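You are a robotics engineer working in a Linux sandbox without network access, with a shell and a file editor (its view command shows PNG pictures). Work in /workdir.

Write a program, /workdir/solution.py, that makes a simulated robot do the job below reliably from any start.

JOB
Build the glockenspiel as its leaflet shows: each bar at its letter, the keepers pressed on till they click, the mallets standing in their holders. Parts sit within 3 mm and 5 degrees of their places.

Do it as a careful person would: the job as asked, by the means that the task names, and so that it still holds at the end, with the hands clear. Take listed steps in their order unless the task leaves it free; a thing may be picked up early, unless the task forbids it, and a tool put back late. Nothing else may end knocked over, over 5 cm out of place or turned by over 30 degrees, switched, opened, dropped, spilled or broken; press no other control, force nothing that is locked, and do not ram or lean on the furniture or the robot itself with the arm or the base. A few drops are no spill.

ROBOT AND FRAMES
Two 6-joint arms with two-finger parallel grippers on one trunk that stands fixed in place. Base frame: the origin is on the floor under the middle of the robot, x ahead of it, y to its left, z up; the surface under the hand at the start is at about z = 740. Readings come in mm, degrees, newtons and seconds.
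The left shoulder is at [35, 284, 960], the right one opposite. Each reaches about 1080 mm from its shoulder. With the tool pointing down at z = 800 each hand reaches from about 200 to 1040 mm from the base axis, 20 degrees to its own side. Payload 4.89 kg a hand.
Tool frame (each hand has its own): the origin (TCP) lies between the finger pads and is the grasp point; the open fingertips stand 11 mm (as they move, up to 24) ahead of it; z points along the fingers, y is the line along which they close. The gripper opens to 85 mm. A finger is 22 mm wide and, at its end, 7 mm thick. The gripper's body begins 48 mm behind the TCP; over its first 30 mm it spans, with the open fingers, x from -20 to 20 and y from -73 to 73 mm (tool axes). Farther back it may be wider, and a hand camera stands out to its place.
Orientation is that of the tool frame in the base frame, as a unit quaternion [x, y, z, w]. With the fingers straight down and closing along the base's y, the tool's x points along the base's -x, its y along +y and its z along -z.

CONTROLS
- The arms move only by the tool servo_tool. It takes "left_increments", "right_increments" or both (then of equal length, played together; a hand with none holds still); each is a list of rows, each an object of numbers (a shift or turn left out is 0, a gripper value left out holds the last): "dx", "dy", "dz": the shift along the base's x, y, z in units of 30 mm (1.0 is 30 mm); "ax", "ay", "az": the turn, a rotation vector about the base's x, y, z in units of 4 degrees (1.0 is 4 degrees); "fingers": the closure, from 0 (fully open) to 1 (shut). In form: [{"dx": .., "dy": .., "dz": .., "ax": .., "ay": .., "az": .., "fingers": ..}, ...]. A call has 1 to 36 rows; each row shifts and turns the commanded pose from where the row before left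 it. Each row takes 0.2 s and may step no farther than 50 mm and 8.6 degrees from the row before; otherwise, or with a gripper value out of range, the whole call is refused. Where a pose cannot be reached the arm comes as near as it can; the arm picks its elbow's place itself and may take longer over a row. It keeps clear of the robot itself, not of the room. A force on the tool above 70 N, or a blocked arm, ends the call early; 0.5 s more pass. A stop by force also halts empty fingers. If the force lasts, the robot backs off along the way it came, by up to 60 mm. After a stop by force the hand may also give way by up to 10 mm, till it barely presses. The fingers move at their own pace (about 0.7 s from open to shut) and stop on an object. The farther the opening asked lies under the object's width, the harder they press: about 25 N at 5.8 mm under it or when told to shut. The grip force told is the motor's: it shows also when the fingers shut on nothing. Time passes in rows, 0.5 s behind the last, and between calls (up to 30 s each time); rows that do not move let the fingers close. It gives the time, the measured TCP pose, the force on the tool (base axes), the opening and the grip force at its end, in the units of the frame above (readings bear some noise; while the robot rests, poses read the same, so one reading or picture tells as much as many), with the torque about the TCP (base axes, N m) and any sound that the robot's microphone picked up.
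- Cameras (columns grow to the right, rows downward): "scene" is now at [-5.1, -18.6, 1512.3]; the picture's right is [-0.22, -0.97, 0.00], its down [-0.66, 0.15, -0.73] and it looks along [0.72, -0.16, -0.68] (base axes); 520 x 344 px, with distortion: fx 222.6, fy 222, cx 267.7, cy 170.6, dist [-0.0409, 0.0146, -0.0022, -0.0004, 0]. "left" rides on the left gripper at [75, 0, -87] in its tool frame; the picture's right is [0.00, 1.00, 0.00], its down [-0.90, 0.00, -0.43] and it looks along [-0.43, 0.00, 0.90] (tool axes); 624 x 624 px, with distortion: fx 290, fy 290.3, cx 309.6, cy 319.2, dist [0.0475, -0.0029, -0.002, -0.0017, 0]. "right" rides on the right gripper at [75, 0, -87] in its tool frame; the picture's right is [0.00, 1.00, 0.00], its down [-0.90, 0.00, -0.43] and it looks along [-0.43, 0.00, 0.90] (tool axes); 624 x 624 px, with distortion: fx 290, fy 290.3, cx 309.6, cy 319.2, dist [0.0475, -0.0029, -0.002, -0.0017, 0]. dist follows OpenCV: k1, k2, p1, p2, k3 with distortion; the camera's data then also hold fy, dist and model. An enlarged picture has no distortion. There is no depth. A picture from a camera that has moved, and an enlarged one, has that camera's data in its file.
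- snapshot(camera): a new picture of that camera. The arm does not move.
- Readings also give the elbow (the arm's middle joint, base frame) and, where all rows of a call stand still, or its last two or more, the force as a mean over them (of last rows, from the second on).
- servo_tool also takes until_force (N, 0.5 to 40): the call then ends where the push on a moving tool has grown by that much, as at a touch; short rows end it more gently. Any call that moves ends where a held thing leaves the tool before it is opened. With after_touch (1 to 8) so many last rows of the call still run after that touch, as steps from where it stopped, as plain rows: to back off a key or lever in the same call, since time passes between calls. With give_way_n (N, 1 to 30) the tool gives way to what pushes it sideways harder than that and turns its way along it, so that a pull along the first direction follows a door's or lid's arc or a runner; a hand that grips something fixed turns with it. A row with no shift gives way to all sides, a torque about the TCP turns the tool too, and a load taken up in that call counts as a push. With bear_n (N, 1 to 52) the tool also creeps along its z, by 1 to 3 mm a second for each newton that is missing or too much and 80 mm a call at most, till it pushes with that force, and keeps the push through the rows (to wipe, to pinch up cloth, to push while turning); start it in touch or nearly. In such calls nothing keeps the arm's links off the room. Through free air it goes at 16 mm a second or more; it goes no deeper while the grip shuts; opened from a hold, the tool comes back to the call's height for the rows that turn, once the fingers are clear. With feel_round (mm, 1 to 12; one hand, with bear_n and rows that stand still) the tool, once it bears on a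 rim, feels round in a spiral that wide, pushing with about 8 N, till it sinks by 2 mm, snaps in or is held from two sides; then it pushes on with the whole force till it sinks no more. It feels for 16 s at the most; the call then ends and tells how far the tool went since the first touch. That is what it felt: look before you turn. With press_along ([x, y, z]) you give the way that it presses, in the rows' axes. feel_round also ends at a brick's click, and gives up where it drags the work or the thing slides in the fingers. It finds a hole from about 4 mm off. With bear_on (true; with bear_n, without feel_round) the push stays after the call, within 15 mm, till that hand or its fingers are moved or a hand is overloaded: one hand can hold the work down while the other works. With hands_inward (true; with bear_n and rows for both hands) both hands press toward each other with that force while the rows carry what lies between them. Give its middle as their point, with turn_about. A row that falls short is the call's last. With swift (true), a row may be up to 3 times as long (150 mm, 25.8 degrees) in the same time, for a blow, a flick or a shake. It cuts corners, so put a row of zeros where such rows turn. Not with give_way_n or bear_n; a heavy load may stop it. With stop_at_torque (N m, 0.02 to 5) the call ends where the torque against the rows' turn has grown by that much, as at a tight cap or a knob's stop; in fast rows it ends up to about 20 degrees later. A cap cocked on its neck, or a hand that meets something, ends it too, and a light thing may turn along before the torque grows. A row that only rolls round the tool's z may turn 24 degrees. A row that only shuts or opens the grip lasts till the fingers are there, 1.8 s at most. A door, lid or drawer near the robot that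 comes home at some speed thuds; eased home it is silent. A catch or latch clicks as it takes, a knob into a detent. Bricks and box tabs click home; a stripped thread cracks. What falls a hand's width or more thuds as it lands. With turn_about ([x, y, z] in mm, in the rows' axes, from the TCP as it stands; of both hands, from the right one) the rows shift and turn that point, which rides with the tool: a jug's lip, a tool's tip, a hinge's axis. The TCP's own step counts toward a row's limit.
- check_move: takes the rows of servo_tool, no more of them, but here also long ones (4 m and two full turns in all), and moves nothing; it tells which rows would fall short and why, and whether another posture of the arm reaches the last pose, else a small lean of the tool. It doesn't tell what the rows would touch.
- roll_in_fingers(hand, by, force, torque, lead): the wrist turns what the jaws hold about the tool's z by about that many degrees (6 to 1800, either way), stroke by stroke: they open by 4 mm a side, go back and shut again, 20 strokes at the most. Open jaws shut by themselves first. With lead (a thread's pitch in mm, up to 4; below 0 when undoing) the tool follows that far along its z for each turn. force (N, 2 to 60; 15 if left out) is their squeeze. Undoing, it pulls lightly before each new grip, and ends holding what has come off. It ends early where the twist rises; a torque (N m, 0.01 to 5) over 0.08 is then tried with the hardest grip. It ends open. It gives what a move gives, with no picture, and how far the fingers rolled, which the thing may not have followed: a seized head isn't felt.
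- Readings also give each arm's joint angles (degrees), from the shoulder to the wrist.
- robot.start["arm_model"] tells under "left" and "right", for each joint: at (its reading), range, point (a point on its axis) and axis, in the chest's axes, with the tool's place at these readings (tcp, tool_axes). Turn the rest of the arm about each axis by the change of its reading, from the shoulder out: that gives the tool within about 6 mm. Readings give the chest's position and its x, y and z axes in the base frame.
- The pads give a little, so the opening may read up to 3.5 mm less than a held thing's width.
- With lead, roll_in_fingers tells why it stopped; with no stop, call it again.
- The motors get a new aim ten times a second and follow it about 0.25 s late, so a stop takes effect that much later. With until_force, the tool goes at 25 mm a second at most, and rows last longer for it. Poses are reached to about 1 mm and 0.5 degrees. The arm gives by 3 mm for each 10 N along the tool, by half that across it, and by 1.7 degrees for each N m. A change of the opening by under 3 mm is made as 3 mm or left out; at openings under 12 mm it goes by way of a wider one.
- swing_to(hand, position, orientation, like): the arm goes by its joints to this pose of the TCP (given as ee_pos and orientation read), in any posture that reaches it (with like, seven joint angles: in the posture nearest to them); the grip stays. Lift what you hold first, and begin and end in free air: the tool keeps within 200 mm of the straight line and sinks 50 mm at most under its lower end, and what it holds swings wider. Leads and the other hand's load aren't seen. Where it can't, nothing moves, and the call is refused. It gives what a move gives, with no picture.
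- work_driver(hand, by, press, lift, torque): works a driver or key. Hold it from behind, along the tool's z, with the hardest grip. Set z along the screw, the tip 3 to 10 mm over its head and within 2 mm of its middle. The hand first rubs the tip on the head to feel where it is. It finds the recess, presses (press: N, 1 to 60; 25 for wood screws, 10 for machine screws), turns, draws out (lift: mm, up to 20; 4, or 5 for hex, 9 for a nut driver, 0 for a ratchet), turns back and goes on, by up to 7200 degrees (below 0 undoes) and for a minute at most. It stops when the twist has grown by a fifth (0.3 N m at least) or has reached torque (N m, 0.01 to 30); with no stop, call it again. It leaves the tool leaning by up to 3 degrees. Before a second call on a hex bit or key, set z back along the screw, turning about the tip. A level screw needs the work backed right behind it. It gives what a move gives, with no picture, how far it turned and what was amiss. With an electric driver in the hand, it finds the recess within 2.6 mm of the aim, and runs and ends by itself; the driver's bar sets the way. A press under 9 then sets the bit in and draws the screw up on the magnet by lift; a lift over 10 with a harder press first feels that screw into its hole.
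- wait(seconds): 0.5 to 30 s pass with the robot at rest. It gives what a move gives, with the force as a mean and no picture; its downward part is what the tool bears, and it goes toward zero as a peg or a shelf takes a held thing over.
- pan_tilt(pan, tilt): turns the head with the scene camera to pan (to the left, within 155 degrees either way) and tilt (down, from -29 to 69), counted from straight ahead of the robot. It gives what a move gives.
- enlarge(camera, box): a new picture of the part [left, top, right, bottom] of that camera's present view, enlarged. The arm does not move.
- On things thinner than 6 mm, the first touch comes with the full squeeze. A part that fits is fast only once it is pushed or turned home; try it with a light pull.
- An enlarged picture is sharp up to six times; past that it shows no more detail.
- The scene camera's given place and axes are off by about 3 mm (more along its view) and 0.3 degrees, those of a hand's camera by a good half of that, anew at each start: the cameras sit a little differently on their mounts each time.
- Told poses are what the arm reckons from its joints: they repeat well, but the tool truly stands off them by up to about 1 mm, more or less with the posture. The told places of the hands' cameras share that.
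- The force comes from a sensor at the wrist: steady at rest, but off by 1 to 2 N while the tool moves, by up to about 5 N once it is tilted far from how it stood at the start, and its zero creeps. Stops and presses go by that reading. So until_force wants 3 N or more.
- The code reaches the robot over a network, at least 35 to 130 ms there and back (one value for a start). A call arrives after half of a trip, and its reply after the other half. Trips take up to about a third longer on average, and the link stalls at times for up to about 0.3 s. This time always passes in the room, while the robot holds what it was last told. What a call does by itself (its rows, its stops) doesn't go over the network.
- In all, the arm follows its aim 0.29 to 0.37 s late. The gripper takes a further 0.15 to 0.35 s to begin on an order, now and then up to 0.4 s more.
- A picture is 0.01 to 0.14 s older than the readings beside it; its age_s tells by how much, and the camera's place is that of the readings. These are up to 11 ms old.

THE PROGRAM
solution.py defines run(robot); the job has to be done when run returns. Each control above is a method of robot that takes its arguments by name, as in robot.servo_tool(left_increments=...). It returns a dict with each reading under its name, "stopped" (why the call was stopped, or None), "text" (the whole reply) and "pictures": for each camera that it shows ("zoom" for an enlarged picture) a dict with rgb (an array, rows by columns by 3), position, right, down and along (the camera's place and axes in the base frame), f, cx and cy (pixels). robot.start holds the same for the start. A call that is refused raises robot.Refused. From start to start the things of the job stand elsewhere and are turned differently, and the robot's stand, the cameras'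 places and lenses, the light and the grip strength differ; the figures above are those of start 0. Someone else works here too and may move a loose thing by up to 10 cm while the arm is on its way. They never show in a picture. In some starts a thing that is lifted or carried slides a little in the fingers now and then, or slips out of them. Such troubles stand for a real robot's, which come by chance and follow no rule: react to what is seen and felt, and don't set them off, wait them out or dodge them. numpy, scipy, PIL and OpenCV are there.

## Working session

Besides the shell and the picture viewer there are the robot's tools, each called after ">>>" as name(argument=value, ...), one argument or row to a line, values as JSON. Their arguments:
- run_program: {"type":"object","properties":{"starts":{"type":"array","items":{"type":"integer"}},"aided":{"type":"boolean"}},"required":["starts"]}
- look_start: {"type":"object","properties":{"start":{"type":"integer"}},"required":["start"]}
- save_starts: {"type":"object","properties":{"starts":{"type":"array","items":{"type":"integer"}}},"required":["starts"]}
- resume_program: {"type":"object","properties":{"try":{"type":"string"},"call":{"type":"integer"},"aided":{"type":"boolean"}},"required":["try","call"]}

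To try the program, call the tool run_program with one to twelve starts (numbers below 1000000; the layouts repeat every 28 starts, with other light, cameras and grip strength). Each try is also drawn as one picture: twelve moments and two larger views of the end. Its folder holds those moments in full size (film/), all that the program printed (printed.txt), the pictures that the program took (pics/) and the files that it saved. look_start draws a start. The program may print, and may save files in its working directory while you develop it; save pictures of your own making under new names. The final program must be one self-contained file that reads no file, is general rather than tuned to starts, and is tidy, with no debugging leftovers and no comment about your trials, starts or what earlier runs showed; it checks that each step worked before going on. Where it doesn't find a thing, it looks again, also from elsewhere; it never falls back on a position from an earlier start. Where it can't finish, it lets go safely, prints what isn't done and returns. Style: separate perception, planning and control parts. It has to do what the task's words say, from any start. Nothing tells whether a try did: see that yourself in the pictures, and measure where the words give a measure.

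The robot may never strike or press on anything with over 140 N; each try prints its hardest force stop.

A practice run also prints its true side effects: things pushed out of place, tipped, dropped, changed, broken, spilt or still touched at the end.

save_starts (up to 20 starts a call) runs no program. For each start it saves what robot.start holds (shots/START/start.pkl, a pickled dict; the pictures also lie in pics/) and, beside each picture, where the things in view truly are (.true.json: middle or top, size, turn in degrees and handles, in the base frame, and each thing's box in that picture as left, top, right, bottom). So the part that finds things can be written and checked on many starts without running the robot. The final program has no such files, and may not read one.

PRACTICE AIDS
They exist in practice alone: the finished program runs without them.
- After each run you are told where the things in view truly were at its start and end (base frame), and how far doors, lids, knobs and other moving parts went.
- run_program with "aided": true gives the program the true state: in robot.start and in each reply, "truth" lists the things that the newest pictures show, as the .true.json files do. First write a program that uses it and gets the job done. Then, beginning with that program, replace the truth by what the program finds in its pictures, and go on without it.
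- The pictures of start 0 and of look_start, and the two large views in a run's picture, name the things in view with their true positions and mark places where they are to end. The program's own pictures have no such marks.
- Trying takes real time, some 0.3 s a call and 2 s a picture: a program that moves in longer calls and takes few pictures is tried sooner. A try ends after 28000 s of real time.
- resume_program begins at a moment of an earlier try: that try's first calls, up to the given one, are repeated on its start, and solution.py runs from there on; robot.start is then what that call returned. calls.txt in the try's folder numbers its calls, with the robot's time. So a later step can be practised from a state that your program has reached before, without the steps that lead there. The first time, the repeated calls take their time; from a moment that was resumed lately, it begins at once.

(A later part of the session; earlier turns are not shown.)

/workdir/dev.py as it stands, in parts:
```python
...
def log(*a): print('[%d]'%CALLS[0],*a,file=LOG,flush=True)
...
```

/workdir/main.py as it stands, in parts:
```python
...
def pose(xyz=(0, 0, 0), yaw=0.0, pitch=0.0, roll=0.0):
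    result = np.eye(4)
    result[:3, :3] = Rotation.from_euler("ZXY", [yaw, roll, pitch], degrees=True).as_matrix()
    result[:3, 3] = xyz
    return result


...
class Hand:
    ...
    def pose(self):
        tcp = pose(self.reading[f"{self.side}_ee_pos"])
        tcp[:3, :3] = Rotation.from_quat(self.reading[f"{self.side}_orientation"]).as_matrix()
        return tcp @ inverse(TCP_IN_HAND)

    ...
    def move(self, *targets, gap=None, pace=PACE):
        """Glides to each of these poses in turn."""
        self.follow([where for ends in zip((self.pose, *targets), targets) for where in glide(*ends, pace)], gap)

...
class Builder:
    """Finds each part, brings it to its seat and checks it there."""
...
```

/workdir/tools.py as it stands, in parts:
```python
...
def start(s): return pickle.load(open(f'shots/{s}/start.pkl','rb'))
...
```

>>> run_program(
  starts=[160,161,162,163,164,165,166,167,168,169,170,171],
)

```text
start 160: the program ran to its end; ended at 1116 s after 604 calls; force stops 0; side effects: none; picture: runs/092_start160/film.png
truly, at the start (base frame, mm): felt strip middle [763.0, -114.0, 753.0], turned -90.0 degrees; mallet middle [652.0, -93.0, 761.0], turned 0.0 degrees; felt strip middle [726.0, -114.0, 753.0], turned -90.0 degrees; mallet middle [687.0, -125.0, 761.0], turned 180.0 degrees; low c note bar middle [829.0, 173.0, 758.0], turned 0.0 degrees; d note bar middle [886.0, -401.0, 758.0], turned 0.0 degrees; e note bar middle [943.0, 173.0, 758.0], turned 0.0 degrees; f note bar middle [772.0, -401.0, 758.0], turned 0.0 degrees; g note bar middle [772.0, 173.0, 758.0], turned 0.0 degrees; a note bar middle [943.0, -401.0, 758.0], turned 0.0 degrees; b note bar middle [886.0, 173.0, 758.0], turned 0.0 degrees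; high c note bar middle [829.0, -401.0, 758.0], turned 0.0 degrees; rubber keeper middle [738.0, 112.0, 755.0], turned 89.0 degrees; rubber keeper middle [686.0, -269.0, 755.0], turned -3.0 degrees; rubber keeper middle [650.0, 160.0, 755.0], turned 89.0 degrees; rubber keeper middle [668.0, -372.0, 755.0], turned -90.0 degrees
truly, at the end (base frame, mm): felt strip middle [939.0, -92.0, 785.0], turned -93.0 degrees; mallet middle [912.0, -275.0, 869.0], turned 22.0 degrees; felt strip middle [841.0, -92.0, 785.0], turned -87.0 degrees; mallet middle [861.0, -274.0, 869.0], turned 162.0 degrees; low c note bar middle [890.0, 39.0, 792.0], turned -90.0 degrees; d note bar middle [889.0, 1.0, 792.0], turned -90.0 degrees; e note bar middle [890.0, -35.0, 792.0], turned -90.0 degrees; f note bar middle [889.0, -73.0, 792.0], turned -90.0 degrees; g note bar middle [890.0, -111.0, 792.0], turned -90.0 degrees; a note bar middle [890.0, -149.0, 792.0], turned -90.0 degrees; b note bar middle [890.0, -187.0, 792.0], turned -90.0 degrees; high c note bar middle [890.0, -227.0, 792.0], turned -90.0 degrees; rubber keeper middle [931.0, 2.0, 802.0], turned 73.0 degrees; rubber keeper middle [929.0, -36.0, 802.0], turned 89.0 degrees; rubber keeper middle [934.0, 40.0, 802.0], turned -90.0 degrees; rubber keeper middle [928.0, -74.0, 802.0], turned -26.0 degrees
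A bar: the A bar slipped out of the fingers
The glockenspiel is built.

start 161: the program ran to its end; ended at 1049 s after 573 calls; force stops 0; side effects: none; picture: runs/092_start161/film.png
truly, at the start (base frame, mm): felt strip middle [813.0, -264.0, 753.0], turned -90.0 degrees; mallet middle [702.0, -243.0, 761.0], turned 0.0 degrees; felt strip middle [776.0, -264.0, 753.0], turned -90.0 degrees; mallet middle [737.0, -275.0, 761.0], turned 180.0 degrees; low c note bar middle [879.0, 23.0, 758.0], turned 0.0 degrees; d note bar middle [936.0, -551.0, 758.0], turned 0.0 degrees; e note bar middle [993.0, 23.0, 758.0], turned 0.0 degrees; f note bar middle [822.0, -551.0, 758.0], turned 0.0 degrees; g note bar middle [822.0, 23.0, 758.0], turned 0.0 degrees; a note bar middle [993.0, -551.0, 758.0], turned 0.0 degrees; b note bar middle [936.0, 23.0, 758.0], turned 0.0 degrees; high c note bar middle [879.0, -551.0, 758.0], turned 0.0 degrees; rubber keeper middle [740.0, -122.0, 755.0], turned 71.0 degrees; rubber keeper middle [733.0, -29.0, 755.0], turned -98.0 degrees; rubber keeper middle [719.0, -463.0, 755.0], turned 75.0 degrees; rubber keeper middle [774.0, 10.0, 755.0], turned 96.0 degrees
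truly, at the end (base frame, mm): felt strip middle [989.0, -243.0, 785.0], turned -93.0 degrees; mallet middle [961.0, -425.0, 869.0], turned 17.0 degrees; felt strip middle [891.0, -243.0, 785.0], turned -88.0 degrees; mallet middle [909.0, -425.0, 869.0], turned 162.0 degrees; low c note bar middle [942.0, -111.0, 792.0], turned -91.0 degrees; d note bar middle [941.0, -148.0, 792.0], turned -91.0 degrees; e note bar middle [941.0, -186.0, 792.0], turned -90.0 degrees; f note bar middle [940.0, -224.0, 792.0], turned -90.0 degrees; g note bar middle [939.0, -264.0, 792.0], turned -91.0 degrees; a note bar middle [939.0, -302.0, 792.0], turned -90.0 degrees; b note bar middle [939.0, -338.0, 792.0], turned -90.0 degrees; high c note bar middle [938.0, -378.0, 792.0], turned -90.0 degrees; rubber keeper middle [980.0, -187.0, 802.0], turned 69.0 degrees; rubber keeper middle [982.0, -149.0, 802.0], turned -85.0 degrees; rubber keeper middle [985.0, -111.0, 802.0], turned 98.0 degrees; rubber keeper middle [978.0, -225.0, 802.0], turned -82.0 degrees
keeper of F: the keeper is no longer where it was
The glockenspiel is built.

start 162: the program ran to its end; ended at 1086 s after 624 calls; force stops 0; side effects: none; picture: runs/092_start162/film.png
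truly, at the start (base frame, mm): felt strip middle [763.0, -214.0, 753.0], turned -90.0 degrees; mallet middle [652.0, -193.0, 761.0], turned 0.0 degrees; felt strip middle [726.0, -214.0, 753.0], turned -90.0 degrees; mallet middle [687.0, -225.0, 761.0], turned -180.0 degrees; low c note bar middle [829.0, 73.0, 758.0], turned 0.0 degrees; d note bar middle [886.0, -501.0, 758.0], turned 0.0 degrees; e note bar middle [943.0, 73.0, 758.0], turned 0.0 degrees; f note bar middle [772.0, -501.0, 758.0], turned 0.0 degrees; g note bar middle [772.0, 73.0, 758.0], turned 0.0 degrees; a note bar middle [943.0, -501.0, 758.0], turned 0.0 degrees; b note bar middle [886.0, 73.0, 758.0], turned 0.0 degrees; high c note bar middle [829.0, -501.0, 758.0], turned 0.0 degrees; rubber keeper middle [714.0, -39.0, 755.0], turned -130.0 degrees; rubber keeper middle [715.0, -403.0, 755.0], turned -14.0 degrees; rubber keeper middle [668.0, 44.0, 755.0], turned -90.0 degrees; rubber keeper middle [660.0, -453.0, 755.0], turned -19.0 degrees
truly, at the end (base frame, mm): felt strip middle [842.0, -194.0, 785.0], turned -87.0 degrees; mallet middle [913.0, -375.0, 869.0], turned 18.0 degrees; felt strip middle [940.0, -194.0, 785.0], turned -93.0 degrees; mallet middle [862.0, -376.0, 869.0], turned 165.0 degrees; low c note bar middle [891.0, -61.0, 792.0], turned -90.0 degrees; d note bar middle [891.0, -99.0, 792.0], turned -90.0 degrees; e note bar middle [891.0, -137.0, 792.0], turned 90.0 degrees; f note bar middle [891.0, -175.0, 792.0], turned 90.0 degrees; g note bar middle [890.0, -214.0, 792.0], turned -90.0 degrees; a note bar middle [890.0, -251.0, 792.0], turned -90.0 degrees; b note bar middle [891.0, -289.0, 792.0], turned -90.0 degrees; high c note bar middle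 [891.0, -328.0, 792.0], turned -90.0 degrees; rubber keeper middle [933.0, -100.0, 802.0], turned -131.0 degrees; rubber keeper middle [930.0, -138.0, 802.0], turned -89.0 degrees; rubber keeper middle [935.0, -62.0, 802.0], turned 107.0 degrees; rubber keeper middle [929.0, -176.0, 802.0], turned -157.0 degrees
far felt strip: the felt strip is no longer where it was
D bar: a move was stopped: stopped in row 6 (right hand): the held thing left the tool; the commanded pose is now the measured one
keeper of D: the keeper slipped out of the fingers
The glockenspiel is built.

start 163: the program ran to its end; ended at 1061 s after 577 calls; force stops 0; side effects: none; picture: runs/092_start163/film.png
truly, at the start (base frame, mm): felt strip middle [813.0, -214.0, 753.0], turned -90.0 degrees; mallet middle [702.0, -193.0, 761.0], turned 0.0 degrees; felt strip middle [776.0, -214.0, 753.0], turned -90.0 degrees; mallet middle [737.0, -225.0, 761.0], turned 180.0 degrees; low c note bar middle [879.0, 73.0, 758.0], turned 0.0 degrees; d note bar middle [936.0, -501.0, 758.0], turned 0.0 degrees; e note bar middle [993.0, 73.0, 758.0], turned 0.0 degrees; f note bar middle [822.0, -501.0, 758.0], turned 0.0 degrees; g note bar middle [822.0, 73.0, 758.0], turned 0.0 degrees; a note bar middle [993.0, -501.0, 758.0], turned 0.0 degrees; b note bar middle [936.0, 73.0, 758.0], turned 0.0 degrees; high c note bar middle [879.0, -501.0, 758.0], turned 0.0 degrees; rubber keeper middle [789.0, 8.0, 755.0], turned -152.0 degrees; rubber keeper middle [756.0, -394.0, 755.0], turned 133.0 degrees; rubber keeper middle [718.0, 44.0, 755.0], turned -90.0 degrees; rubber keeper middle [698.0, -434.0, 755.0], turned 93.0 degrees
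truly, at the end (base frame, mm): felt strip middle [989.0, -194.0, 785.0], turned -93.0 degrees; mallet middle [963.0, -376.0, 869.0], turned 17.0 degrees; felt strip middle [891.0, -194.0, 785.0], turned -87.0 degrees; mallet middle [911.0, -376.0, 869.0], turned 163.0 degrees; low c note bar middle [940.0, -61.0, 792.0], turned -90.0 degrees; d note bar middle [940.0, -99.0, 792.0], turned 90.0 degrees; e note bar middle [940.0, -137.0, 792.0], turned -90.0 degrees; f note bar middle [940.0, -175.0, 792.0], turned 90.0 degrees; g note bar middle [941.0, -214.0, 792.0], turned -90.0 degrees; a note bar middle [940.0, -251.0, 792.0], turned 90.0 degrees; b note bar middle [940.0, -289.0, 792.0], turned 90.0 degrees; high c note bar middle [941.0, -328.0, 792.0], turned 90.0 degrees; rubber keeper middle [982.0, -100.0, 802.0], turned -155.0 degrees; rubber keeper middle [980.0, -138.0, 802.0], turned -75.0 degrees; rubber keeper middle [985.0, -62.0, 802.0], turned -142.0 degrees; rubber keeper middle [979.0, -176.0, 802.0], turned 125.0 degrees
The glockenspiel is built.

start 164: the program ran to its end; ended at 1062 s after 563 calls; force stops 0; side effects: none; picture: runs/092_start164/film.png
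truly, at the start (base frame, mm): felt strip middle [813.0, -114.0, 753.0], turned -90.0 degrees; mallet middle [702.0, -93.0, 761.0], turned 0.0 degrees; felt strip middle [776.0, -114.0, 753.0], turned -90.0 degrees; mallet middle [737.0, -125.0, 761.0], turned 180.0 degrees; low c note bar middle [879.0, 173.0, 758.0], turned 0.0 degrees; d note bar middle [936.0, -401.0, 758.0], turned 0.0 degrees; e note bar middle [993.0, 173.0, 758.0], turned 0.0 degrees; f note bar middle [822.0, -401.0, 758.0], turned 0.0 degrees; g note bar middle [822.0, 173.0, 758.0], turned 0.0 degrees; a note bar middle [993.0, -401.0, 758.0], turned 0.0 degrees; b note bar middle [936.0, 173.0, 758.0], turned 0.0 degrees; high c note bar middle [879.0, -401.0, 758.0], turned 0.0 degrees; rubber keeper middle [772.0, 121.0, 755.0], turned 6.0 degrees; rubber keeper middle [767.0, -296.0, 755.0], turned 99.0 degrees; rubber keeper middle [700.0, 173.0, 755.0], turned -116.0 degrees; rubber keeper middle [709.0, -388.0, 755.0], turned 113.0 degrees
truly, at the end (base frame, mm): felt strip middle [991.0, -94.0, 785.0], turned -93.0 degrees; mallet middle [963.0, -276.0, 869.0], turned 15.0 degrees; felt strip middle [892.0, -93.0, 785.0], turned -87.0 degrees; mallet middle [911.0, -276.0, 869.0], turned 165.0 degrees; low c note bar middle [941.0, 39.0, 792.0], turned 90.0 degrees; d note bar middle [941.0, 1.0, 792.0], turned -90.0 degrees; e note bar middle [941.0, -37.0, 792.0], turned 90.0 degrees; f note bar middle [941.0, -75.0, 792.0], turned -90.0 degrees; g note bar middle [941.0, -113.0, 792.0], turned -90.0 degrees; a note bar middle [940.0, -151.0, 792.0], turned 90.0 degrees; b note bar middle [940.0, -189.0, 792.0], turned -90.0 degrees; high c note bar middle [940.0,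 -228.0, 792.0], turned -90.0 degrees; rubber keeper middle [985.0, 38.0, 802.0], turned -8.0 degrees; rubber keeper middle [980.0, -38.0, 802.0], turned -100.0 degrees; rubber keeper middle [983.0, 0.0, 802.0], turned -107.0 degrees; rubber keeper middle [979.0, -76.0, 802.0], turned -139.0 degrees
The glockenspiel is built.

start 165: the program ran to its end; ended at 1024 s after 564 calls; force stops 0; side effects: none; picture: runs/092_start165/film.png
truly, at the start (base frame, mm): felt strip middle [763.0, -214.0, 753.0], turned -90.0 degrees; mallet middle [652.0, -193.0, 761.0], turned 0.0 degrees; felt strip middle [726.0, -214.0, 753.0], turned -90.0 degrees; mallet middle [687.0, -225.0, 761.0], turned -180.0 degrees; low c note bar middle [829.0, 73.0, 758.0], turned 0.0 degrees; d note bar middle [886.0, -501.0, 758.0], turned 0.0 degrees; e note bar middle [943.0, 73.0, 758.0], turned 0.0 degrees; f note bar middle [772.0, -501.0, 758.0], turned 0.0 degrees; g note bar middle [772.0, 73.0, 758.0], turned 0.0 degrees; a note bar middle [943.0, -501.0, 758.0], turned 0.0 degrees; b note bar middle [886.0, 73.0, 758.0], turned 0.0 degrees; high c note bar middle [829.0, -501.0, 758.0], turned 0.0 degrees; rubber keeper middle [689.0, -75.0, 755.0], turned 27.0 degrees; rubber keeper middle [721.0, -413.0, 755.0], turned -55.0 degrees; rubber keeper middle [668.0, 44.0, 755.0], turned -90.0 degrees; rubber keeper middle [668.0, -472.0, 755.0], turned -90.0 degrees
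truly, at the end (base frame, mm): felt strip middle [940.0, -194.0, 785.0], turned -93.0 degrees; mallet middle [914.0, -375.0, 869.0], turned 16.0 degrees; felt strip middle [842.0, -193.0, 785.0], turned -87.0 degrees; mallet middle [860.0, -375.0, 869.0], turned 166.0 degrees; low c note bar middle [890.0, -60.0, 792.0], turned -90.0 degrees; d note bar middle [891.0, -98.0, 792.0], turned 90.0 degrees; e note bar middle [891.0, -136.0, 792.0], turned -90.0 degrees; f note bar middle [891.0, -174.0, 792.0], turned 90.0 degrees; g note bar middle [890.0, -212.0, 792.0], turned 90.0 degrees; a note bar middle [890.0, -250.0, 792.0], turned -90.0 degrees; b note bar middle [891.0, -288.0, 792.0], turned -90.0 degrees; high c note bar middle [891.0, -328.0, 792.0], turned 90.0 degrees; rubber keeper middle [932.0, -99.0, 802.0], turned 25.0 degrees; rubber keeper middle [930.0, -137.0, 802.0], turned -90.0 degrees; rubber keeper middle [935.0, -61.0, 802.0], turned 163.0 degrees; rubber keeper middle [929.0, -175.0, 802.0], turned -155.0 degrees
keeper of F: a move was stopped: stopped in row 4 (right hand): the held thing left the tool; the commanded pose is now the measured one
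The glockenspiel is built.

start 166: the program ran to its end; ended at 1140 s after 600 calls; force stops 0; side effects: none; picture: runs/092_start166/film.png
truly, at the start (base frame, mm): felt strip middle [813.0, -164.0, 753.0], turned -90.0 degrees; mallet middle [702.0, -143.0, 761.0], turned 0.0 degrees; felt strip middle [776.0, -164.0, 753.0], turned -90.0 degrees; mallet middle [737.0, -175.0, 761.0], turned 180.0 degrees; low c note bar middle [879.0, 123.0, 758.0], turned 0.0 degrees; d note bar middle [936.0, -451.0, 758.0], turned 0.0 degrees; e note bar middle [993.0, 123.0, 758.0], turned 0.0 degrees; f note bar middle [822.0, -451.0, 758.0], turned 0.0 degrees; g note bar middle [822.0, 123.0, 758.0], turned 0.0 degrees; a note bar middle [993.0, -451.0, 758.0], turned 0.0 degrees; b note bar middle [936.0, 123.0, 758.0], turned 0.0 degrees; high c note bar middle [879.0, -451.0, 758.0], turned 0.0 degrees; rubber keeper middle [737.0, -10.0, 755.0], turned 66.0 degrees; rubber keeper middle [758.0, -379.0, 755.0], turned -90.0 degrees; rubber keeper middle [718.0, 94.0, 755.0], turned -90.0 degrees; rubber keeper middle [705.0, -442.0, 755.0], turned 176.0 degrees
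truly, at the end (base frame, mm): felt strip middle [990.0, -144.0, 785.0], turned -93.0 degrees; mallet middle [962.0, -326.0, 869.0], turned 20.0 degrees; felt strip middle [891.0, -144.0, 785.0], turned -87.0 degrees; mallet middle [910.0, -326.0, 869.0], turned 163.0 degrees; low c note bar middle [940.0, -12.0, 792.0], turned 90.0 degrees; d note bar middle [940.0, -51.0, 792.0], turned -90.0 degrees; e note bar middle [940.0, -88.0, 792.0], turned -90.0 degrees; f note bar middle [940.0, -126.0, 792.0], turned -90.0 degrees; g note bar middle [941.0, -164.0, 792.0], turned -90.0 degrees; a note bar middle [940.0, -201.0, 792.0], turned 90.0 degrees; b note bar middle [940.0, -240.0, 792.0], turned -90.0 degrees; high c note bar middle [940.0, -279.0, 792.0], turned -90.0 degrees; rubber keeper middle [982.0, -50.0, 802.0], turned 67.0 degrees; rubber keeper middle [980.0, -88.0, 802.0], turned -91.0 degrees; rubber keeper middle [984.0, -12.0, 802.0], turned 127.0 degrees; rubber keeper middle [979.0, -126.0, 802.0], turned -140.0 degrees
The glockenspiel is built.

start 167: the program ran to its end; ended at 1031 s after 575 calls; force stops 0; side effects: none; picture: runs/092_start167/film.png
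truly, at the start (base frame, mm): felt strip middle [763.0, -264.0, 753.0], turned -90.0 degrees; mallet middle [652.0, -243.0, 761.0], turned 0.0 degrees; felt strip middle [726.0, -264.0, 753.0], turned -90.0 degrees; mallet middle [687.0, -275.0, 761.0], turned 180.0 degrees; low c note bar middle [829.0, 23.0, 758.0], turned 0.0 degrees; d note bar middle [886.0, -551.0, 758.0], turned 0.0 degrees; e note bar middle [943.0, 23.0, 758.0], turned 0.0 degrees; f note bar middle [772.0, -551.0, 758.0], turned 0.0 degrees; g note bar middle [772.0, 23.0, 758.0], turned 0.0 degrees; a note bar middle [943.0, -551.0, 758.0], turned 0.0 degrees; b note bar middle [886.0, 23.0, 758.0], turned 0.0 degrees; high c note bar middle [829.0, -551.0, 758.0], turned 0.0 degrees; rubber keeper middle [739.0, -47.0, 755.0], turned -70.0 degrees; rubber keeper middle [730.0, -463.0, 755.0], turned -168.0 degrees; rubber keeper middle [668.0, -6.0, 755.0], turned -90.0 degrees; rubber keeper middle [652.0, -487.0, 755.0], turned -57.0 degrees
truly, at the end (base frame, mm): felt strip middle [938.0, -242.0, 785.0], turned -92.0 degrees; mallet middle [912.0, -425.0, 869.0], turned 16.0 degrees; felt strip middle [840.0, -243.0, 785.0], turned -87.0 degrees; mallet middle [861.0, -424.0, 869.0], turned 165.0 degrees; low c note bar middle [889.0, -110.0, 792.0], turned -90.0 degrees; d note bar middle [888.0, -149.0, 792.0], turned -90.0 degrees; e note bar middle [888.0, -186.0, 792.0], turned -90.0 degrees; f note bar middle [889.0, -224.0, 792.0], turned -90.0 degrees; g note bar middle [890.0, -262.0, 792.0], turned -90.0 degrees; a note bar middle [889.0, -300.0, 792.0], turned -90.0 degrees; b note bar middle [890.0, -338.0, 792.0], turned -90.0 degrees; high c note bar middle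 [890.0, -377.0, 792.0], turned -90.0 degrees; rubber keeper middle [930.0, -148.0, 802.0], turned -68.0 degrees; rubber keeper middle [928.0, -186.0, 802.0], turned -89.0 degrees; rubber keeper middle [933.0, -110.0, 802.0], turned -90.0 degrees; rubber keeper middle [927.0, -224.0, 802.0], turned -108.0 degrees
The glockenspiel is built.

start 168: the program ran to its end; ended at 1013 s after 557 calls; force stops 0; side effects: none; picture: runs/092_start168/film.png
truly, at the start (base frame, mm): felt strip middle [763.0, -264.0, 753.0], turned -90.0 degrees; mallet middle [652.0, -243.0, 761.0], turned 0.0 degrees; felt strip middle [726.0, -264.0, 753.0], turned -90.0 degrees; mallet middle [687.0, -275.0, 761.0], turned -180.0 degrees; low c note bar middle [829.0, 23.0, 758.0], turned 0.0 degrees; d note bar middle [886.0, -551.0, 758.0], turned 0.0 degrees; e note bar middle [943.0, 23.0, 758.0], turned 0.0 degrees; f note bar middle [772.0, -551.0, 758.0], turned 0.0 degrees; g note bar middle [772.0, 23.0, 758.0], turned 0.0 degrees; a note bar middle [943.0, -551.0, 758.0], turned 0.0 degrees; b note bar middle [886.0, 23.0, 758.0], turned 0.0 degrees; high c note bar middle [829.0, -551.0, 758.0], turned 0.0 degrees; rubber keeper middle [708.0, -49.0, 755.0], turned -90.0 degrees; rubber keeper middle [731.0, -452.0, 755.0], turned 2.0 degrees; rubber keeper middle [668.0, -6.0, 755.0], turned -90.0 degrees; rubber keeper middle [668.0, -522.0, 755.0], turned -90.0 degrees
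truly, at the end (base frame, mm): felt strip middle [939.0, -243.0, 785.0], turned -93.0 degrees; mallet middle [912.0, -425.0, 869.0], turned 15.0 degrees; felt strip middle [841.0, -244.0, 785.0], turned -87.0 degrees; mallet middle [860.0, -426.0, 869.0], turned 165.0 degrees; low c note bar middle [890.0, -111.0, 792.0], turned 90.0 degrees; d note bar middle [890.0, -149.0, 792.0], turned 90.0 degrees; e note bar middle [890.0, -187.0, 792.0], turned -90.0 degrees; f note bar middle [891.0, -225.0, 792.0], turned 90.0 degrees; g note bar middle [891.0, -263.0, 792.0], turned 90.0 degrees; a note bar middle [890.0, -301.0, 792.0], turned 90.0 degrees; b note bar middle [891.0, -339.0, 792.0], turned -90.0 degrees; high c note bar middle [890.0, -377.0, 792.0], turned 90.0 degrees; rubber keeper middle [932.0, -149.0, 802.0], turned -90.0 degrees; rubber keeper middle [930.0, -187.0, 802.0], turned -91.0 degrees; rubber keeper middle [935.0, -111.0, 802.0], turned 21.0 degrees; rubber keeper middle [929.0, -225.0, 802.0], turned -125.0 degrees
The glockenspiel is built.

start 169: the program ran to its end; ended at 991 s after 549 calls; force stops 0; side effects: none; picture: runs/092_start169/film.png
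truly, at the start (base frame, mm): felt strip middle [763.0, -214.0, 753.0], turned -90.0 degrees; mallet middle [652.0, -193.0, 761.0], turned 0.0 degrees; felt strip middle [726.0, -214.0, 753.0], turned -90.0 degrees; mallet middle [687.0, -225.0, 761.0], turned 180.0 degrees; low c note bar middle [829.0, 73.0, 758.0], turned 0.0 degrees; d note bar middle [886.0, -501.0, 758.0], turned 0.0 degrees; e note bar middle [943.0, 73.0, 758.0], turned 0.0 degrees; f note bar middle [772.0, -501.0, 758.0], turned 0.0 degrees; g note bar middle [772.0, 73.0, 758.0], turned 0.0 degrees; a note bar middle [943.0, -501.0, 758.0], turned 0.0 degrees; b note bar middle [886.0, 73.0, 758.0], turned 0.0 degrees; high c note bar middle [829.0, -501.0, 758.0], turned 0.0 degrees; rubber keeper middle [699.0, -55.0, 755.0], turned 171.0 degrees; rubber keeper middle [691.0, -369.0, 755.0], turned 60.0 degrees; rubber keeper middle [668.0, 44.0, 755.0], turned -90.0 degrees; rubber keeper middle [651.0, -448.0, 755.0], turned 56.0 degrees
truly, at the end (base frame, mm): felt strip middle [940.0, -195.0, 785.0], turned -93.0 degrees; mallet middle [913.0, -377.0, 869.0], turned 16.0 degrees; felt strip middle [842.0, -195.0, 785.0], turned -87.0 degrees; mallet middle [861.0, -376.0, 869.0], turned 165.0 degrees; low c note bar middle [892.0, -62.0, 792.0], turned 90.0 degrees; d note bar middle [891.0, -100.0, 792.0], turned 90.0 degrees; e note bar middle [891.0, -138.0, 792.0], turned -90.0 degrees; f note bar middle [891.0, -176.0, 792.0], turned 90.0 degrees; g note bar middle [891.0, -215.0, 792.0], turned 90.0 degrees; a note bar middle [890.0, -252.0, 792.0], turned 90.0 degrees; b note bar middle [891.0, -290.0, 792.0], turned -90.0 degrees; high c note bar middle [890.0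, -329.0, 792.0], turned 90.0 degrees; rubber keeper middle [933.0, -101.0, 802.0], turned 169.0 degrees; rubber keeper middle [931.0, -139.0, 802.0], turned -94.0 degrees; rubber keeper middle [935.0, -63.0, 802.0], turned 174.0 degrees; rubber keeper middle [929.0, -177.0, 802.0], turned 20.0 degrees
The glockenspiel is built.

start 170: the program ran to its end; ended at 1096 s after 563 calls; force stops 0; side effects: none; picture: runs/092_start170/film.png
truly, at the start (base frame, mm): felt strip middle [763.0, -114.0, 753.0], turned -90.0 degrees; mallet middle [652.0, -93.0, 761.0], turned 0.0 degrees; felt strip middle [726.0, -114.0, 753.0], turned -90.0 degrees; mallet middle [687.0, -125.0, 761.0], turned 180.0 degrees; low c note bar middle [829.0, 173.0, 758.0], turned 0.0 degrees; d note bar middle [886.0, -401.0, 758.0], turned 0.0 degrees; e note bar middle [943.0, 173.0, 758.0], turned 0.0 degrees; f note bar middle [772.0, -401.0, 758.0], turned 0.0 degrees; g note bar middle [772.0, 173.0, 758.0], turned 0.0 degrees; a note bar middle [943.0, -401.0, 758.0], turned 0.0 degrees; b note bar middle [886.0, 173.0, 758.0], turned 0.0 degrees; high c note bar middle [829.0, -401.0, 758.0], turned 0.0 degrees; rubber keeper middle [691.0, 24.0, 755.0], turned -157.0 degrees; rubber keeper middle [708.0, -329.0, 755.0], turned -90.0 degrees; rubber keeper middle [668.0, 144.0, 755.0], turned -90.0 degrees; rubber keeper middle [668.0, -372.0, 755.0], turned -90.0 degrees
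truly, at the end (base frame, mm): felt strip middle [939.0, -92.0, 785.0], turned -92.0 degrees; mallet middle [913.0, -273.0, 869.0], turned 15.0 degrees; felt strip middle [840.0, -92.0, 785.0], turned -87.0 degrees; mallet middle [861.0, -274.0, 869.0], turned 164.0 degrees; low c note bar middle [889.0, 41.0, 792.0], turned -90.0 degrees; d note bar middle [889.0, 2.0, 792.0], turned -90.0 degrees; e note bar middle [890.0, -35.0, 792.0], turned -90.0 degrees; f note bar middle [889.0, -73.0, 792.0], turned -90.0 degrees; g note bar middle [890.0, -111.0, 792.0], turned -90.0 degrees; a note bar middle [890.0, -149.0, 792.0], turned -90.0 degrees; b note bar middle [890.0, -187.0, 792.0], turned -90.0 degrees; high c note bar middle [891.0, -226.0, 792.0], turned -89.0 degrees; rubber keeper middle [931.0, 3.0, 802.0], turned -157.0 degrees; rubber keeper middle [929.0, -35.0, 802.0], turned -91.0 degrees; rubber keeper middle [933.0, 41.0, 802.0], turned -90.0 degrees; rubber keeper middle [928.0, -73.0, 802.0], turned -158.0 degrees
The glockenspiel is built.

start 171: the program ran to its end; ended at 1026 s after 553 calls; force stops 0; side effects: none; picture: runs/092_start171/film.png
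truly, at the start (base frame, mm): felt strip middle [763.0, -214.0, 753.0], turned -90.0 degrees; mallet middle [652.0, -193.0, 761.0], turned 0.0 degrees; felt strip middle [726.0, -214.0, 753.0], turned -90.0 degrees; mallet middle [687.0, -225.0, 761.0], turned 180.0 degrees; low c note bar middle [829.0, 73.0, 758.0], turned 0.0 degrees; d note bar middle [886.0, -501.0, 758.0], turned 0.0 degrees; e note bar middle [943.0, 73.0, 758.0], turned 0.0 degrees; f note bar middle [772.0, -501.0, 758.0], turned 0.0 degrees; g note bar middle [772.0, 73.0, 758.0], turned 0.0 degrees; a note bar middle [943.0, -501.0, 758.0], turned 0.0 degrees; b note bar middle [886.0, 73.0, 758.0], turned 0.0 degrees; high c note bar middle [829.0, -501.0, 758.0], turned 0.0 degrees; rubber keeper middle [690.0, 6.0, 755.0], turned 51.0 degrees; rubber keeper middle [699.0, -454.0, 755.0], turned -145.0 degrees; rubber keeper middle [668.0, 44.0, 755.0], turned -90.0 degrees; rubber keeper middle [668.0, -472.0, 755.0], turned -90.0 degrees
truly, at the end (base frame, mm): felt strip middle [940.0, -194.0, 785.0], turned -93.0 degrees; mallet middle [913.0, -377.0, 869.0], turned 16.0 degrees; felt strip middle [842.0, -194.0, 785.0], turned -87.0 degrees; mallet middle [861.0, -376.0, 869.0], turned 165.0 degrees; low c note bar middle [892.0, -61.0, 792.0], turned -90.0 degrees; d note bar middle [892.0, -100.0, 792.0], turned -90.0 degrees; e note bar middle [892.0, -137.0, 792.0], turned 90.0 degrees; f note bar middle [892.0, -175.0, 792.0], turned -90.0 degrees; g note bar middle [892.0, -213.0, 792.0], turned 90.0 degrees; a note bar middle [890.0, -252.0, 792.0], turned 90.0 degrees; b note bar middle [891.0, -289.0, 792.0], turned -90.0 degrees; high c note bar middle [891.0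, -329.0, 792.0], turned 90.0 degrees; rubber keeper middle [933.0, -100.0, 802.0], turned 54.0 degrees; rubber keeper middle [930.0, -138.0, 802.0], turned -90.0 degrees; rubber keeper middle [935.0, -62.0, 802.0], turned -11.0 degrees; rubber keeper middle [929.0, -176.0, 802.0], turned -151.0 degrees
The glockenspiel is built.
```

View /workdir/runs/092_start162/film.png

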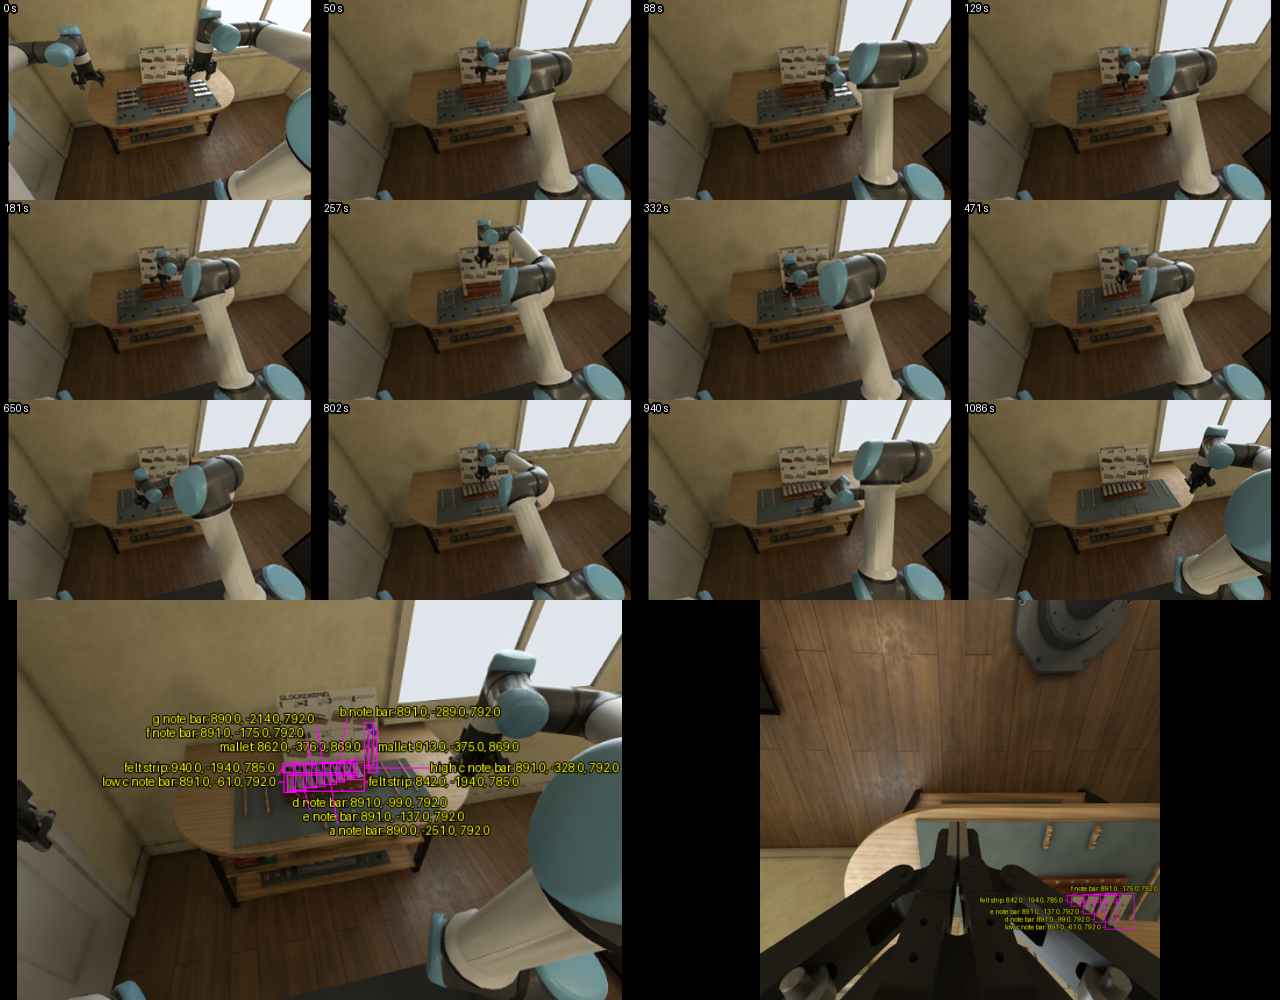

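```bash
cd /workdir && rm -rf src_092 && cp -r src src_092 && cp solution.py solution_092.py && ls runs/092_start162 && cat src/a_base.py src/b_kit.py
```

```text
calls.txt
film
film.png
pics
printed.txt
solution.py
"""Builds the glockenspiel of the leaflet: felts, bars, keepers, mallets.

Units are mm, degrees and newtons. A pose is a 4 x 4 matrix in the base frame.
A hand's pose is that of its shut fingertips; unturned, the fingers point down
and close along y, and the camera rides on the -x side.
"""
import itertools
from contextlib import suppress
from dataclasses import dataclass, replace
from functools import partial

import cv2
import numpy as np
from scipy import ndimage
from scipy.optimize import least_squares
from scipy.spatial.transform import Rotation


class Trouble(Exception):
    """A step did not go as planned."""


class Lost(Exception):
    """A thing is nowhere to be seen."""


# =============================================================================
# Geometry
# =============================================================================
def pose(xyz=(0, 0, 0), yaw=0.0, pitch=0.0, roll=0.0):
    result = np.eye(4)
    result[:3, :3] = Rotation.from_euler("ZXY", [yaw, roll, pitch], degrees=True).as_matrix()
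    result[:3, 3] = xyz
    return result


def angles(where):
    """Yaw, pitch and roll of a pose."""
    yaw, roll, pitch = Rotation.from_matrix(where[:3, :3]).as_euler("ZXY", degrees=True)
    return np.array([yaw, pitch, roll])


def tilt(where):
    """The angle between a pose's z axis and the upright."""
    return np.degrees(np.arccos(np.clip(where[2, 2], -1, 1)))


def bearing(vector):
    """The yaw at which a vector points."""
    return np.degrees(np.arctan2(vector[1], vector[0]))


def nudged(where, change):
    """The pose after a shift along and a turn about its own axes."""
    step = np.eye(4)
    step[:3, :3] = Rotation.from_rotvec(change[3:], degrees=True).as_matrix()
    step[:3, 3] = change[:3]
    return where @ step


def shifted(where, shift):
    return pose(shift) @ where


def raised(where, height):
    return shifted(where, (0, 0, height))


def place(where, points):
    return np.asarray(points, float) @ where[:3, :3].T + where[:3, 3]


def difference(start, end):
    """Shift and rotation vector, in base axes, from one pose to another."""
    turn = Rotation.from_matrix(end[:3, :3] @ start[:3, :3].T).as_rotvec(degrees=True)
    return end[:3, 3] - start[:3, 3], turn


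def lattice(xs, ys, zs=(0.0,)):
    return np.stack(np.meshgrid(xs, ys, zs, indexing="ij"), -1).astype(float)


inverse = np.linalg.inv
length = np.linalg.norm


def box(half_x, half_y, half_z):
    return lattice((-half_x, half_x), (-half_y, half_y), (-half_z, half_z)).reshape(-1, 3)


def ring(radius, z, x=0.0):
    turn = np.linspace(0, 2 * np.pi, max(4 * round(1.3 * radius), 12), endpoint=False)
    return np.stack([x + radius * np.cos(turn), radius * np.sin(turn), np.full(len(turn), z)], 1)


# =============================================================================
# The robot's hand
# =============================================================================
FINGERTIP = 23.6
FULL_GAP = 85.0
SERVO_SHIFT, SERVO_TURN = 1.0, 0.5
TCP_IN_HAND = pose((0, 0, FINGERTIP), pitch=180)
HAND_BODY = np.vstack([lattice((-93, -66), (-25, 0, 25), (109,)).reshape(-1, 3),
                       lattice((-20, 20), (-60, 60), (71,)).reshape(-1, 3), [[58, -25, 89], [58, 25, 89]]])
PLAY = 7.0


def finger_points(gap):
    """Points, in the hand's axes, of the pads, of the way they close and of the fingers behind them."""
    pad = lattice(np.linspace(-11, 11, 7), (-2.5, 0, 3.5, 7), (0, 5, 10)).reshape(-1, 3)
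    back = lattice(np.linspace(-8, 8, 5), (10, 13), (7, 15, 25)).reshape(-1, 3)
    finger = np.vstack([pad, back]) + (0, gap / 2, gap ** 2 / 1000)
    return np.vstack([finger, finger * (1, -1, 1)])


# =============================================================================
# The kit. The frame's origin lies on its plate amid the pins; its x points
# away from the letters and its y towards the low C. Felts and bars lie along
# their own x; keepers and mallets stand along their own z. A bar that has come
# to stand on its edge is a kind of its own: it hangs from its origin and faces y.
# =============================================================================
@dataclass(frozen=True, eq=False)
class Kind:
    """A sort of part: `solids` are convex point sets, `marks` flat figures on it."""
    family: str
    name: str
    width: float
    solids: tuple
    marks: tuple = ()

    @property
    def corners(self):
        return np.vstack(self.solids)

    @property
    def size(self):
        return np.ptp(self.corners, axis=0).max()


NOTES = ("low C", "D", "E", "F", "G", "A", "B", "high C")
DOT_TINTS = np.array([[1.33, -0.17], [0.68, -1.05], [0.23, -1.6], [-0.52, -0.98],
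                      [-0.92, 0.0], [-0.22, 0.8], [0.78, 0.85], [0.45, 0.25]])
BAR_LENGTHS = 160 * 2 ** (-np.array([0, 2, 4, 5, 7, 9, 11, 12]) / 24)
HOLE_OFFSETS = 0.276 * BAR_LENGTHS
STATIONS = 133.0 - 38.0 * np.arange(8)
PINS = np.c_[np.r_[HOLE_OFFSETS, -HOLE_OFFSETS], np.r_[STATIONS, STATIONS]]
HOLDERS = np.array([[22, -180.7], [-30, -180.7]])
TAPER = 0.05
LETTERS = np.array([[-88.74, 133.78, 0], [-86.60, 95.68, 0], [-84.54, 57.91, 0],
                    [-81.59, 20.08, 0], [-80.55, -18.48, 0], [-78.73, -56.61, 0],
                    [-76.23, -94.31, 0], [-74.15, -132.09, 0]])
ROUGH_TABLE_HEIGHT = 740.0
LEAFLET_X = 170.0
TABLE_Z, MAT_Z, RACK_Z, CHANNEL_Z, FELT_Z, HOLDER_Z, PIN_Z = -21.0, -13.0, -5.0, 19.0, 29.0, 30.0, 43.0

FELT = Kind("felt", "felt strip", 10, (box(150, 5, 5),))
BARS = tuple(Kind("bar", f"{note} bar", 25, (box(span / 2, 12.5, 2.5),),
                  (ring(8, 2.5), ring(2.5, 2.5, -hole), ring(2.5, 2.5, hole), box(span / 2, 12.5, 0) + [0, 0, 2.5]))
             for note, span, hole in zip(NOTES, BAR_LENGTHS, HOLE_OFFSETS))
ON_EDGE = {bar: Kind("edge", bar.name, 5, (box(span / 2, 2.5, 12.5) - [0, 0, 12.5],), (box(span / 2, 2.5, 0),))
           for bar, span in zip(BARS, BAR_LENGTHS)}
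KEEPER = Kind("keeper", "keeper", 13, (np.vstack([ring(6.5, -7), ring(6.5, 5), ring(4.2, 7)]),))
MALLET_HEAD, MALLET_END = 75.0, -132.0
MALLET = Kind("mallet", "mallet", 8,
              (np.vstack([ring(11 * np.cos(a), MALLET_HEAD + 11 * np.sin(a)) for a in np.radians(range(-85, 90, 10))]),
               np.vstack([ring(4, MALLET_HEAD - 11), ring(4, MALLET_END + 1), ring(3, MALLET_END)])))
MALLET_FOOT = replace(MALLET, solids=(np.minimum(MALLET.solids[1], (4, 4, MALLET_END + 25)),))


@dataclass(eq=False)
class Part:
    """A part as it was seen; `support` is the share of its outline that the picture bears out."""
    kind: Kind
    pose: np.ndarray
    support: float = 1.0
    picture: object = None

    @property
    def middle(self):
        return self.pose[:3, 3]

    @property
    def corners(self):
        return place(self.pose, self.kind.corners)

    @property
    def foot(self):
        return self.corners[:, 2].min()

    def contains(self, points):
        """Which of these points lie within the part's own box."""
        local = place(inverse(self.pose), points)
        return np.all((local > self.kind.corners.min(0)) & (local < self.kind.corners.max(0)), axis=-1)

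    def surroundings(self, margin):
        """The corners of a level box around the part."""
        low, high = self.corners.min(0), self.corners.max(0)
        return box(*((high - low) / 2 + (margin, margin, 0))) + (low + high) / 2


@dataclass(frozen=True, eq=False)
class Seat:
    """A part's place in the frame.

    The part is guided over the last `depth` mm, and is in if under the force `push` it lacks at most `slack` mm.
    """
    name: str
    kind: Kind
    pose: np.ndarray
    depth: float
    slack: float
    push: float


SEATS = (Seat("far felt strip", FELT, pose((49, 0, CHANNEL_Z + 5), 87.22), 4, 1.5, 4),
         Seat("near felt strip", FELT, pose((-49, 0, CHANNEL_Z + 5), 92.78), 4, 1.5, 4),
         *(Seat(bar.name, bar, pose((0, y, FELT_Z + 2.5)), 14, 3.5, 7) for bar, y in zip(BARS, STATIONS)),
         *(Seat(f"keeper of {note}", KEEPER, pose((x, y, FELT_Z + 12.2)), 9, 4, 7)
           for note, x, y in zip(NOTES, HOLE_OFFSETS, STATIONS)),
         Seat("far mallet", MALLET, pose((*HOLDERS[0], -MALLET_END)), 30, 8, 4),
         Seat("near mallet", MALLET, pose((*HOLDERS[1], -MALLET_END)), 30, 8, 4))


def over_plate(points, margin=0.0):
    """Whether points, given in the frame's axes, lie over its plate."""
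    x, y = points[..., 0], points[..., 1]
    return (np.abs(x) - TAPER * y < 90 + margin) & (np.abs(y + 20) < 180 + margin)


def ground(points, seats):
    """The height of the mat, the frame and the parts in these seats under points given in the frame's axes."""
    def around(places, radius):
        return length(points[:, None, :2] - places, axis=2).min(1) < radius

    across = np.where(np.abs(points[:, 1]) < 158, np.abs(points[:, 0]) - TAPER * points[:, 1], np.inf)
    heights = np.select([around(PINS, 4), around(HOLDERS, 11), np.abs(across - 49) < 7.5, np.abs(across - 43) < 16,
                         over_plate(points)], [PIN_Z, HOLDER_Z, CHANNEL_Z + 4, CHANNEL_Z, 0], MAT_Z)
    for seat in seats:
        covered = np.all(np.abs(place(inverse(seat.pose), points)[:, :2]) < seat.kind.corners[:, :2].max(0), axis=1)
        heights[covered] = np.maximum(heights[covered], place(seat.pose, seat.kind.corners)[:, 2].max())
    return heights


def skyline(points):
    """The height that the hand's body or a carried part has to keep at points given in the frame's axes."""
    across = np.where(over_plate(points, 10), np.abs(points[:, 0]), np.inf)
    return np.select([across < 65, across < 95], [PIN_Z + 10, FELT_Z + 10], 15)
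```

```bash
cd /workdir && cat > e16.py <<'E'
import random
TRIES=4
SEATS=SEATS[:2]
Builder.straighten_mallets=lambda s: None
_tk=Builder.take
DONE=set()
def tk(s,move):
    r=random.Random(int(s.frame[0,3]*1000))
    which=r.choice((0,0,1))
    if not DONE and len(s.filled)==which:
        DONE.add(1)
        a=r.choice((-65,-30,-12,12,30,65))
        move.start=move.start@pose((a,0,0)); log('DEV along',a,'seat',which)
    _tk(s,move)
Builder.take=tk
E
python3 mk.py e16.py; cat sl.sh
```

```text
sed -E "s/ T \[.*gap/ g/; s/stopped in row ([0-9]+).*/STOP \1/; s/\{'until_force': ([0-9]+)\}/u\1/; s/ +/ /g; s/ d \[.*off/ off/" runs/$1*/log.txt | grep -v track | cut -c1-130
```

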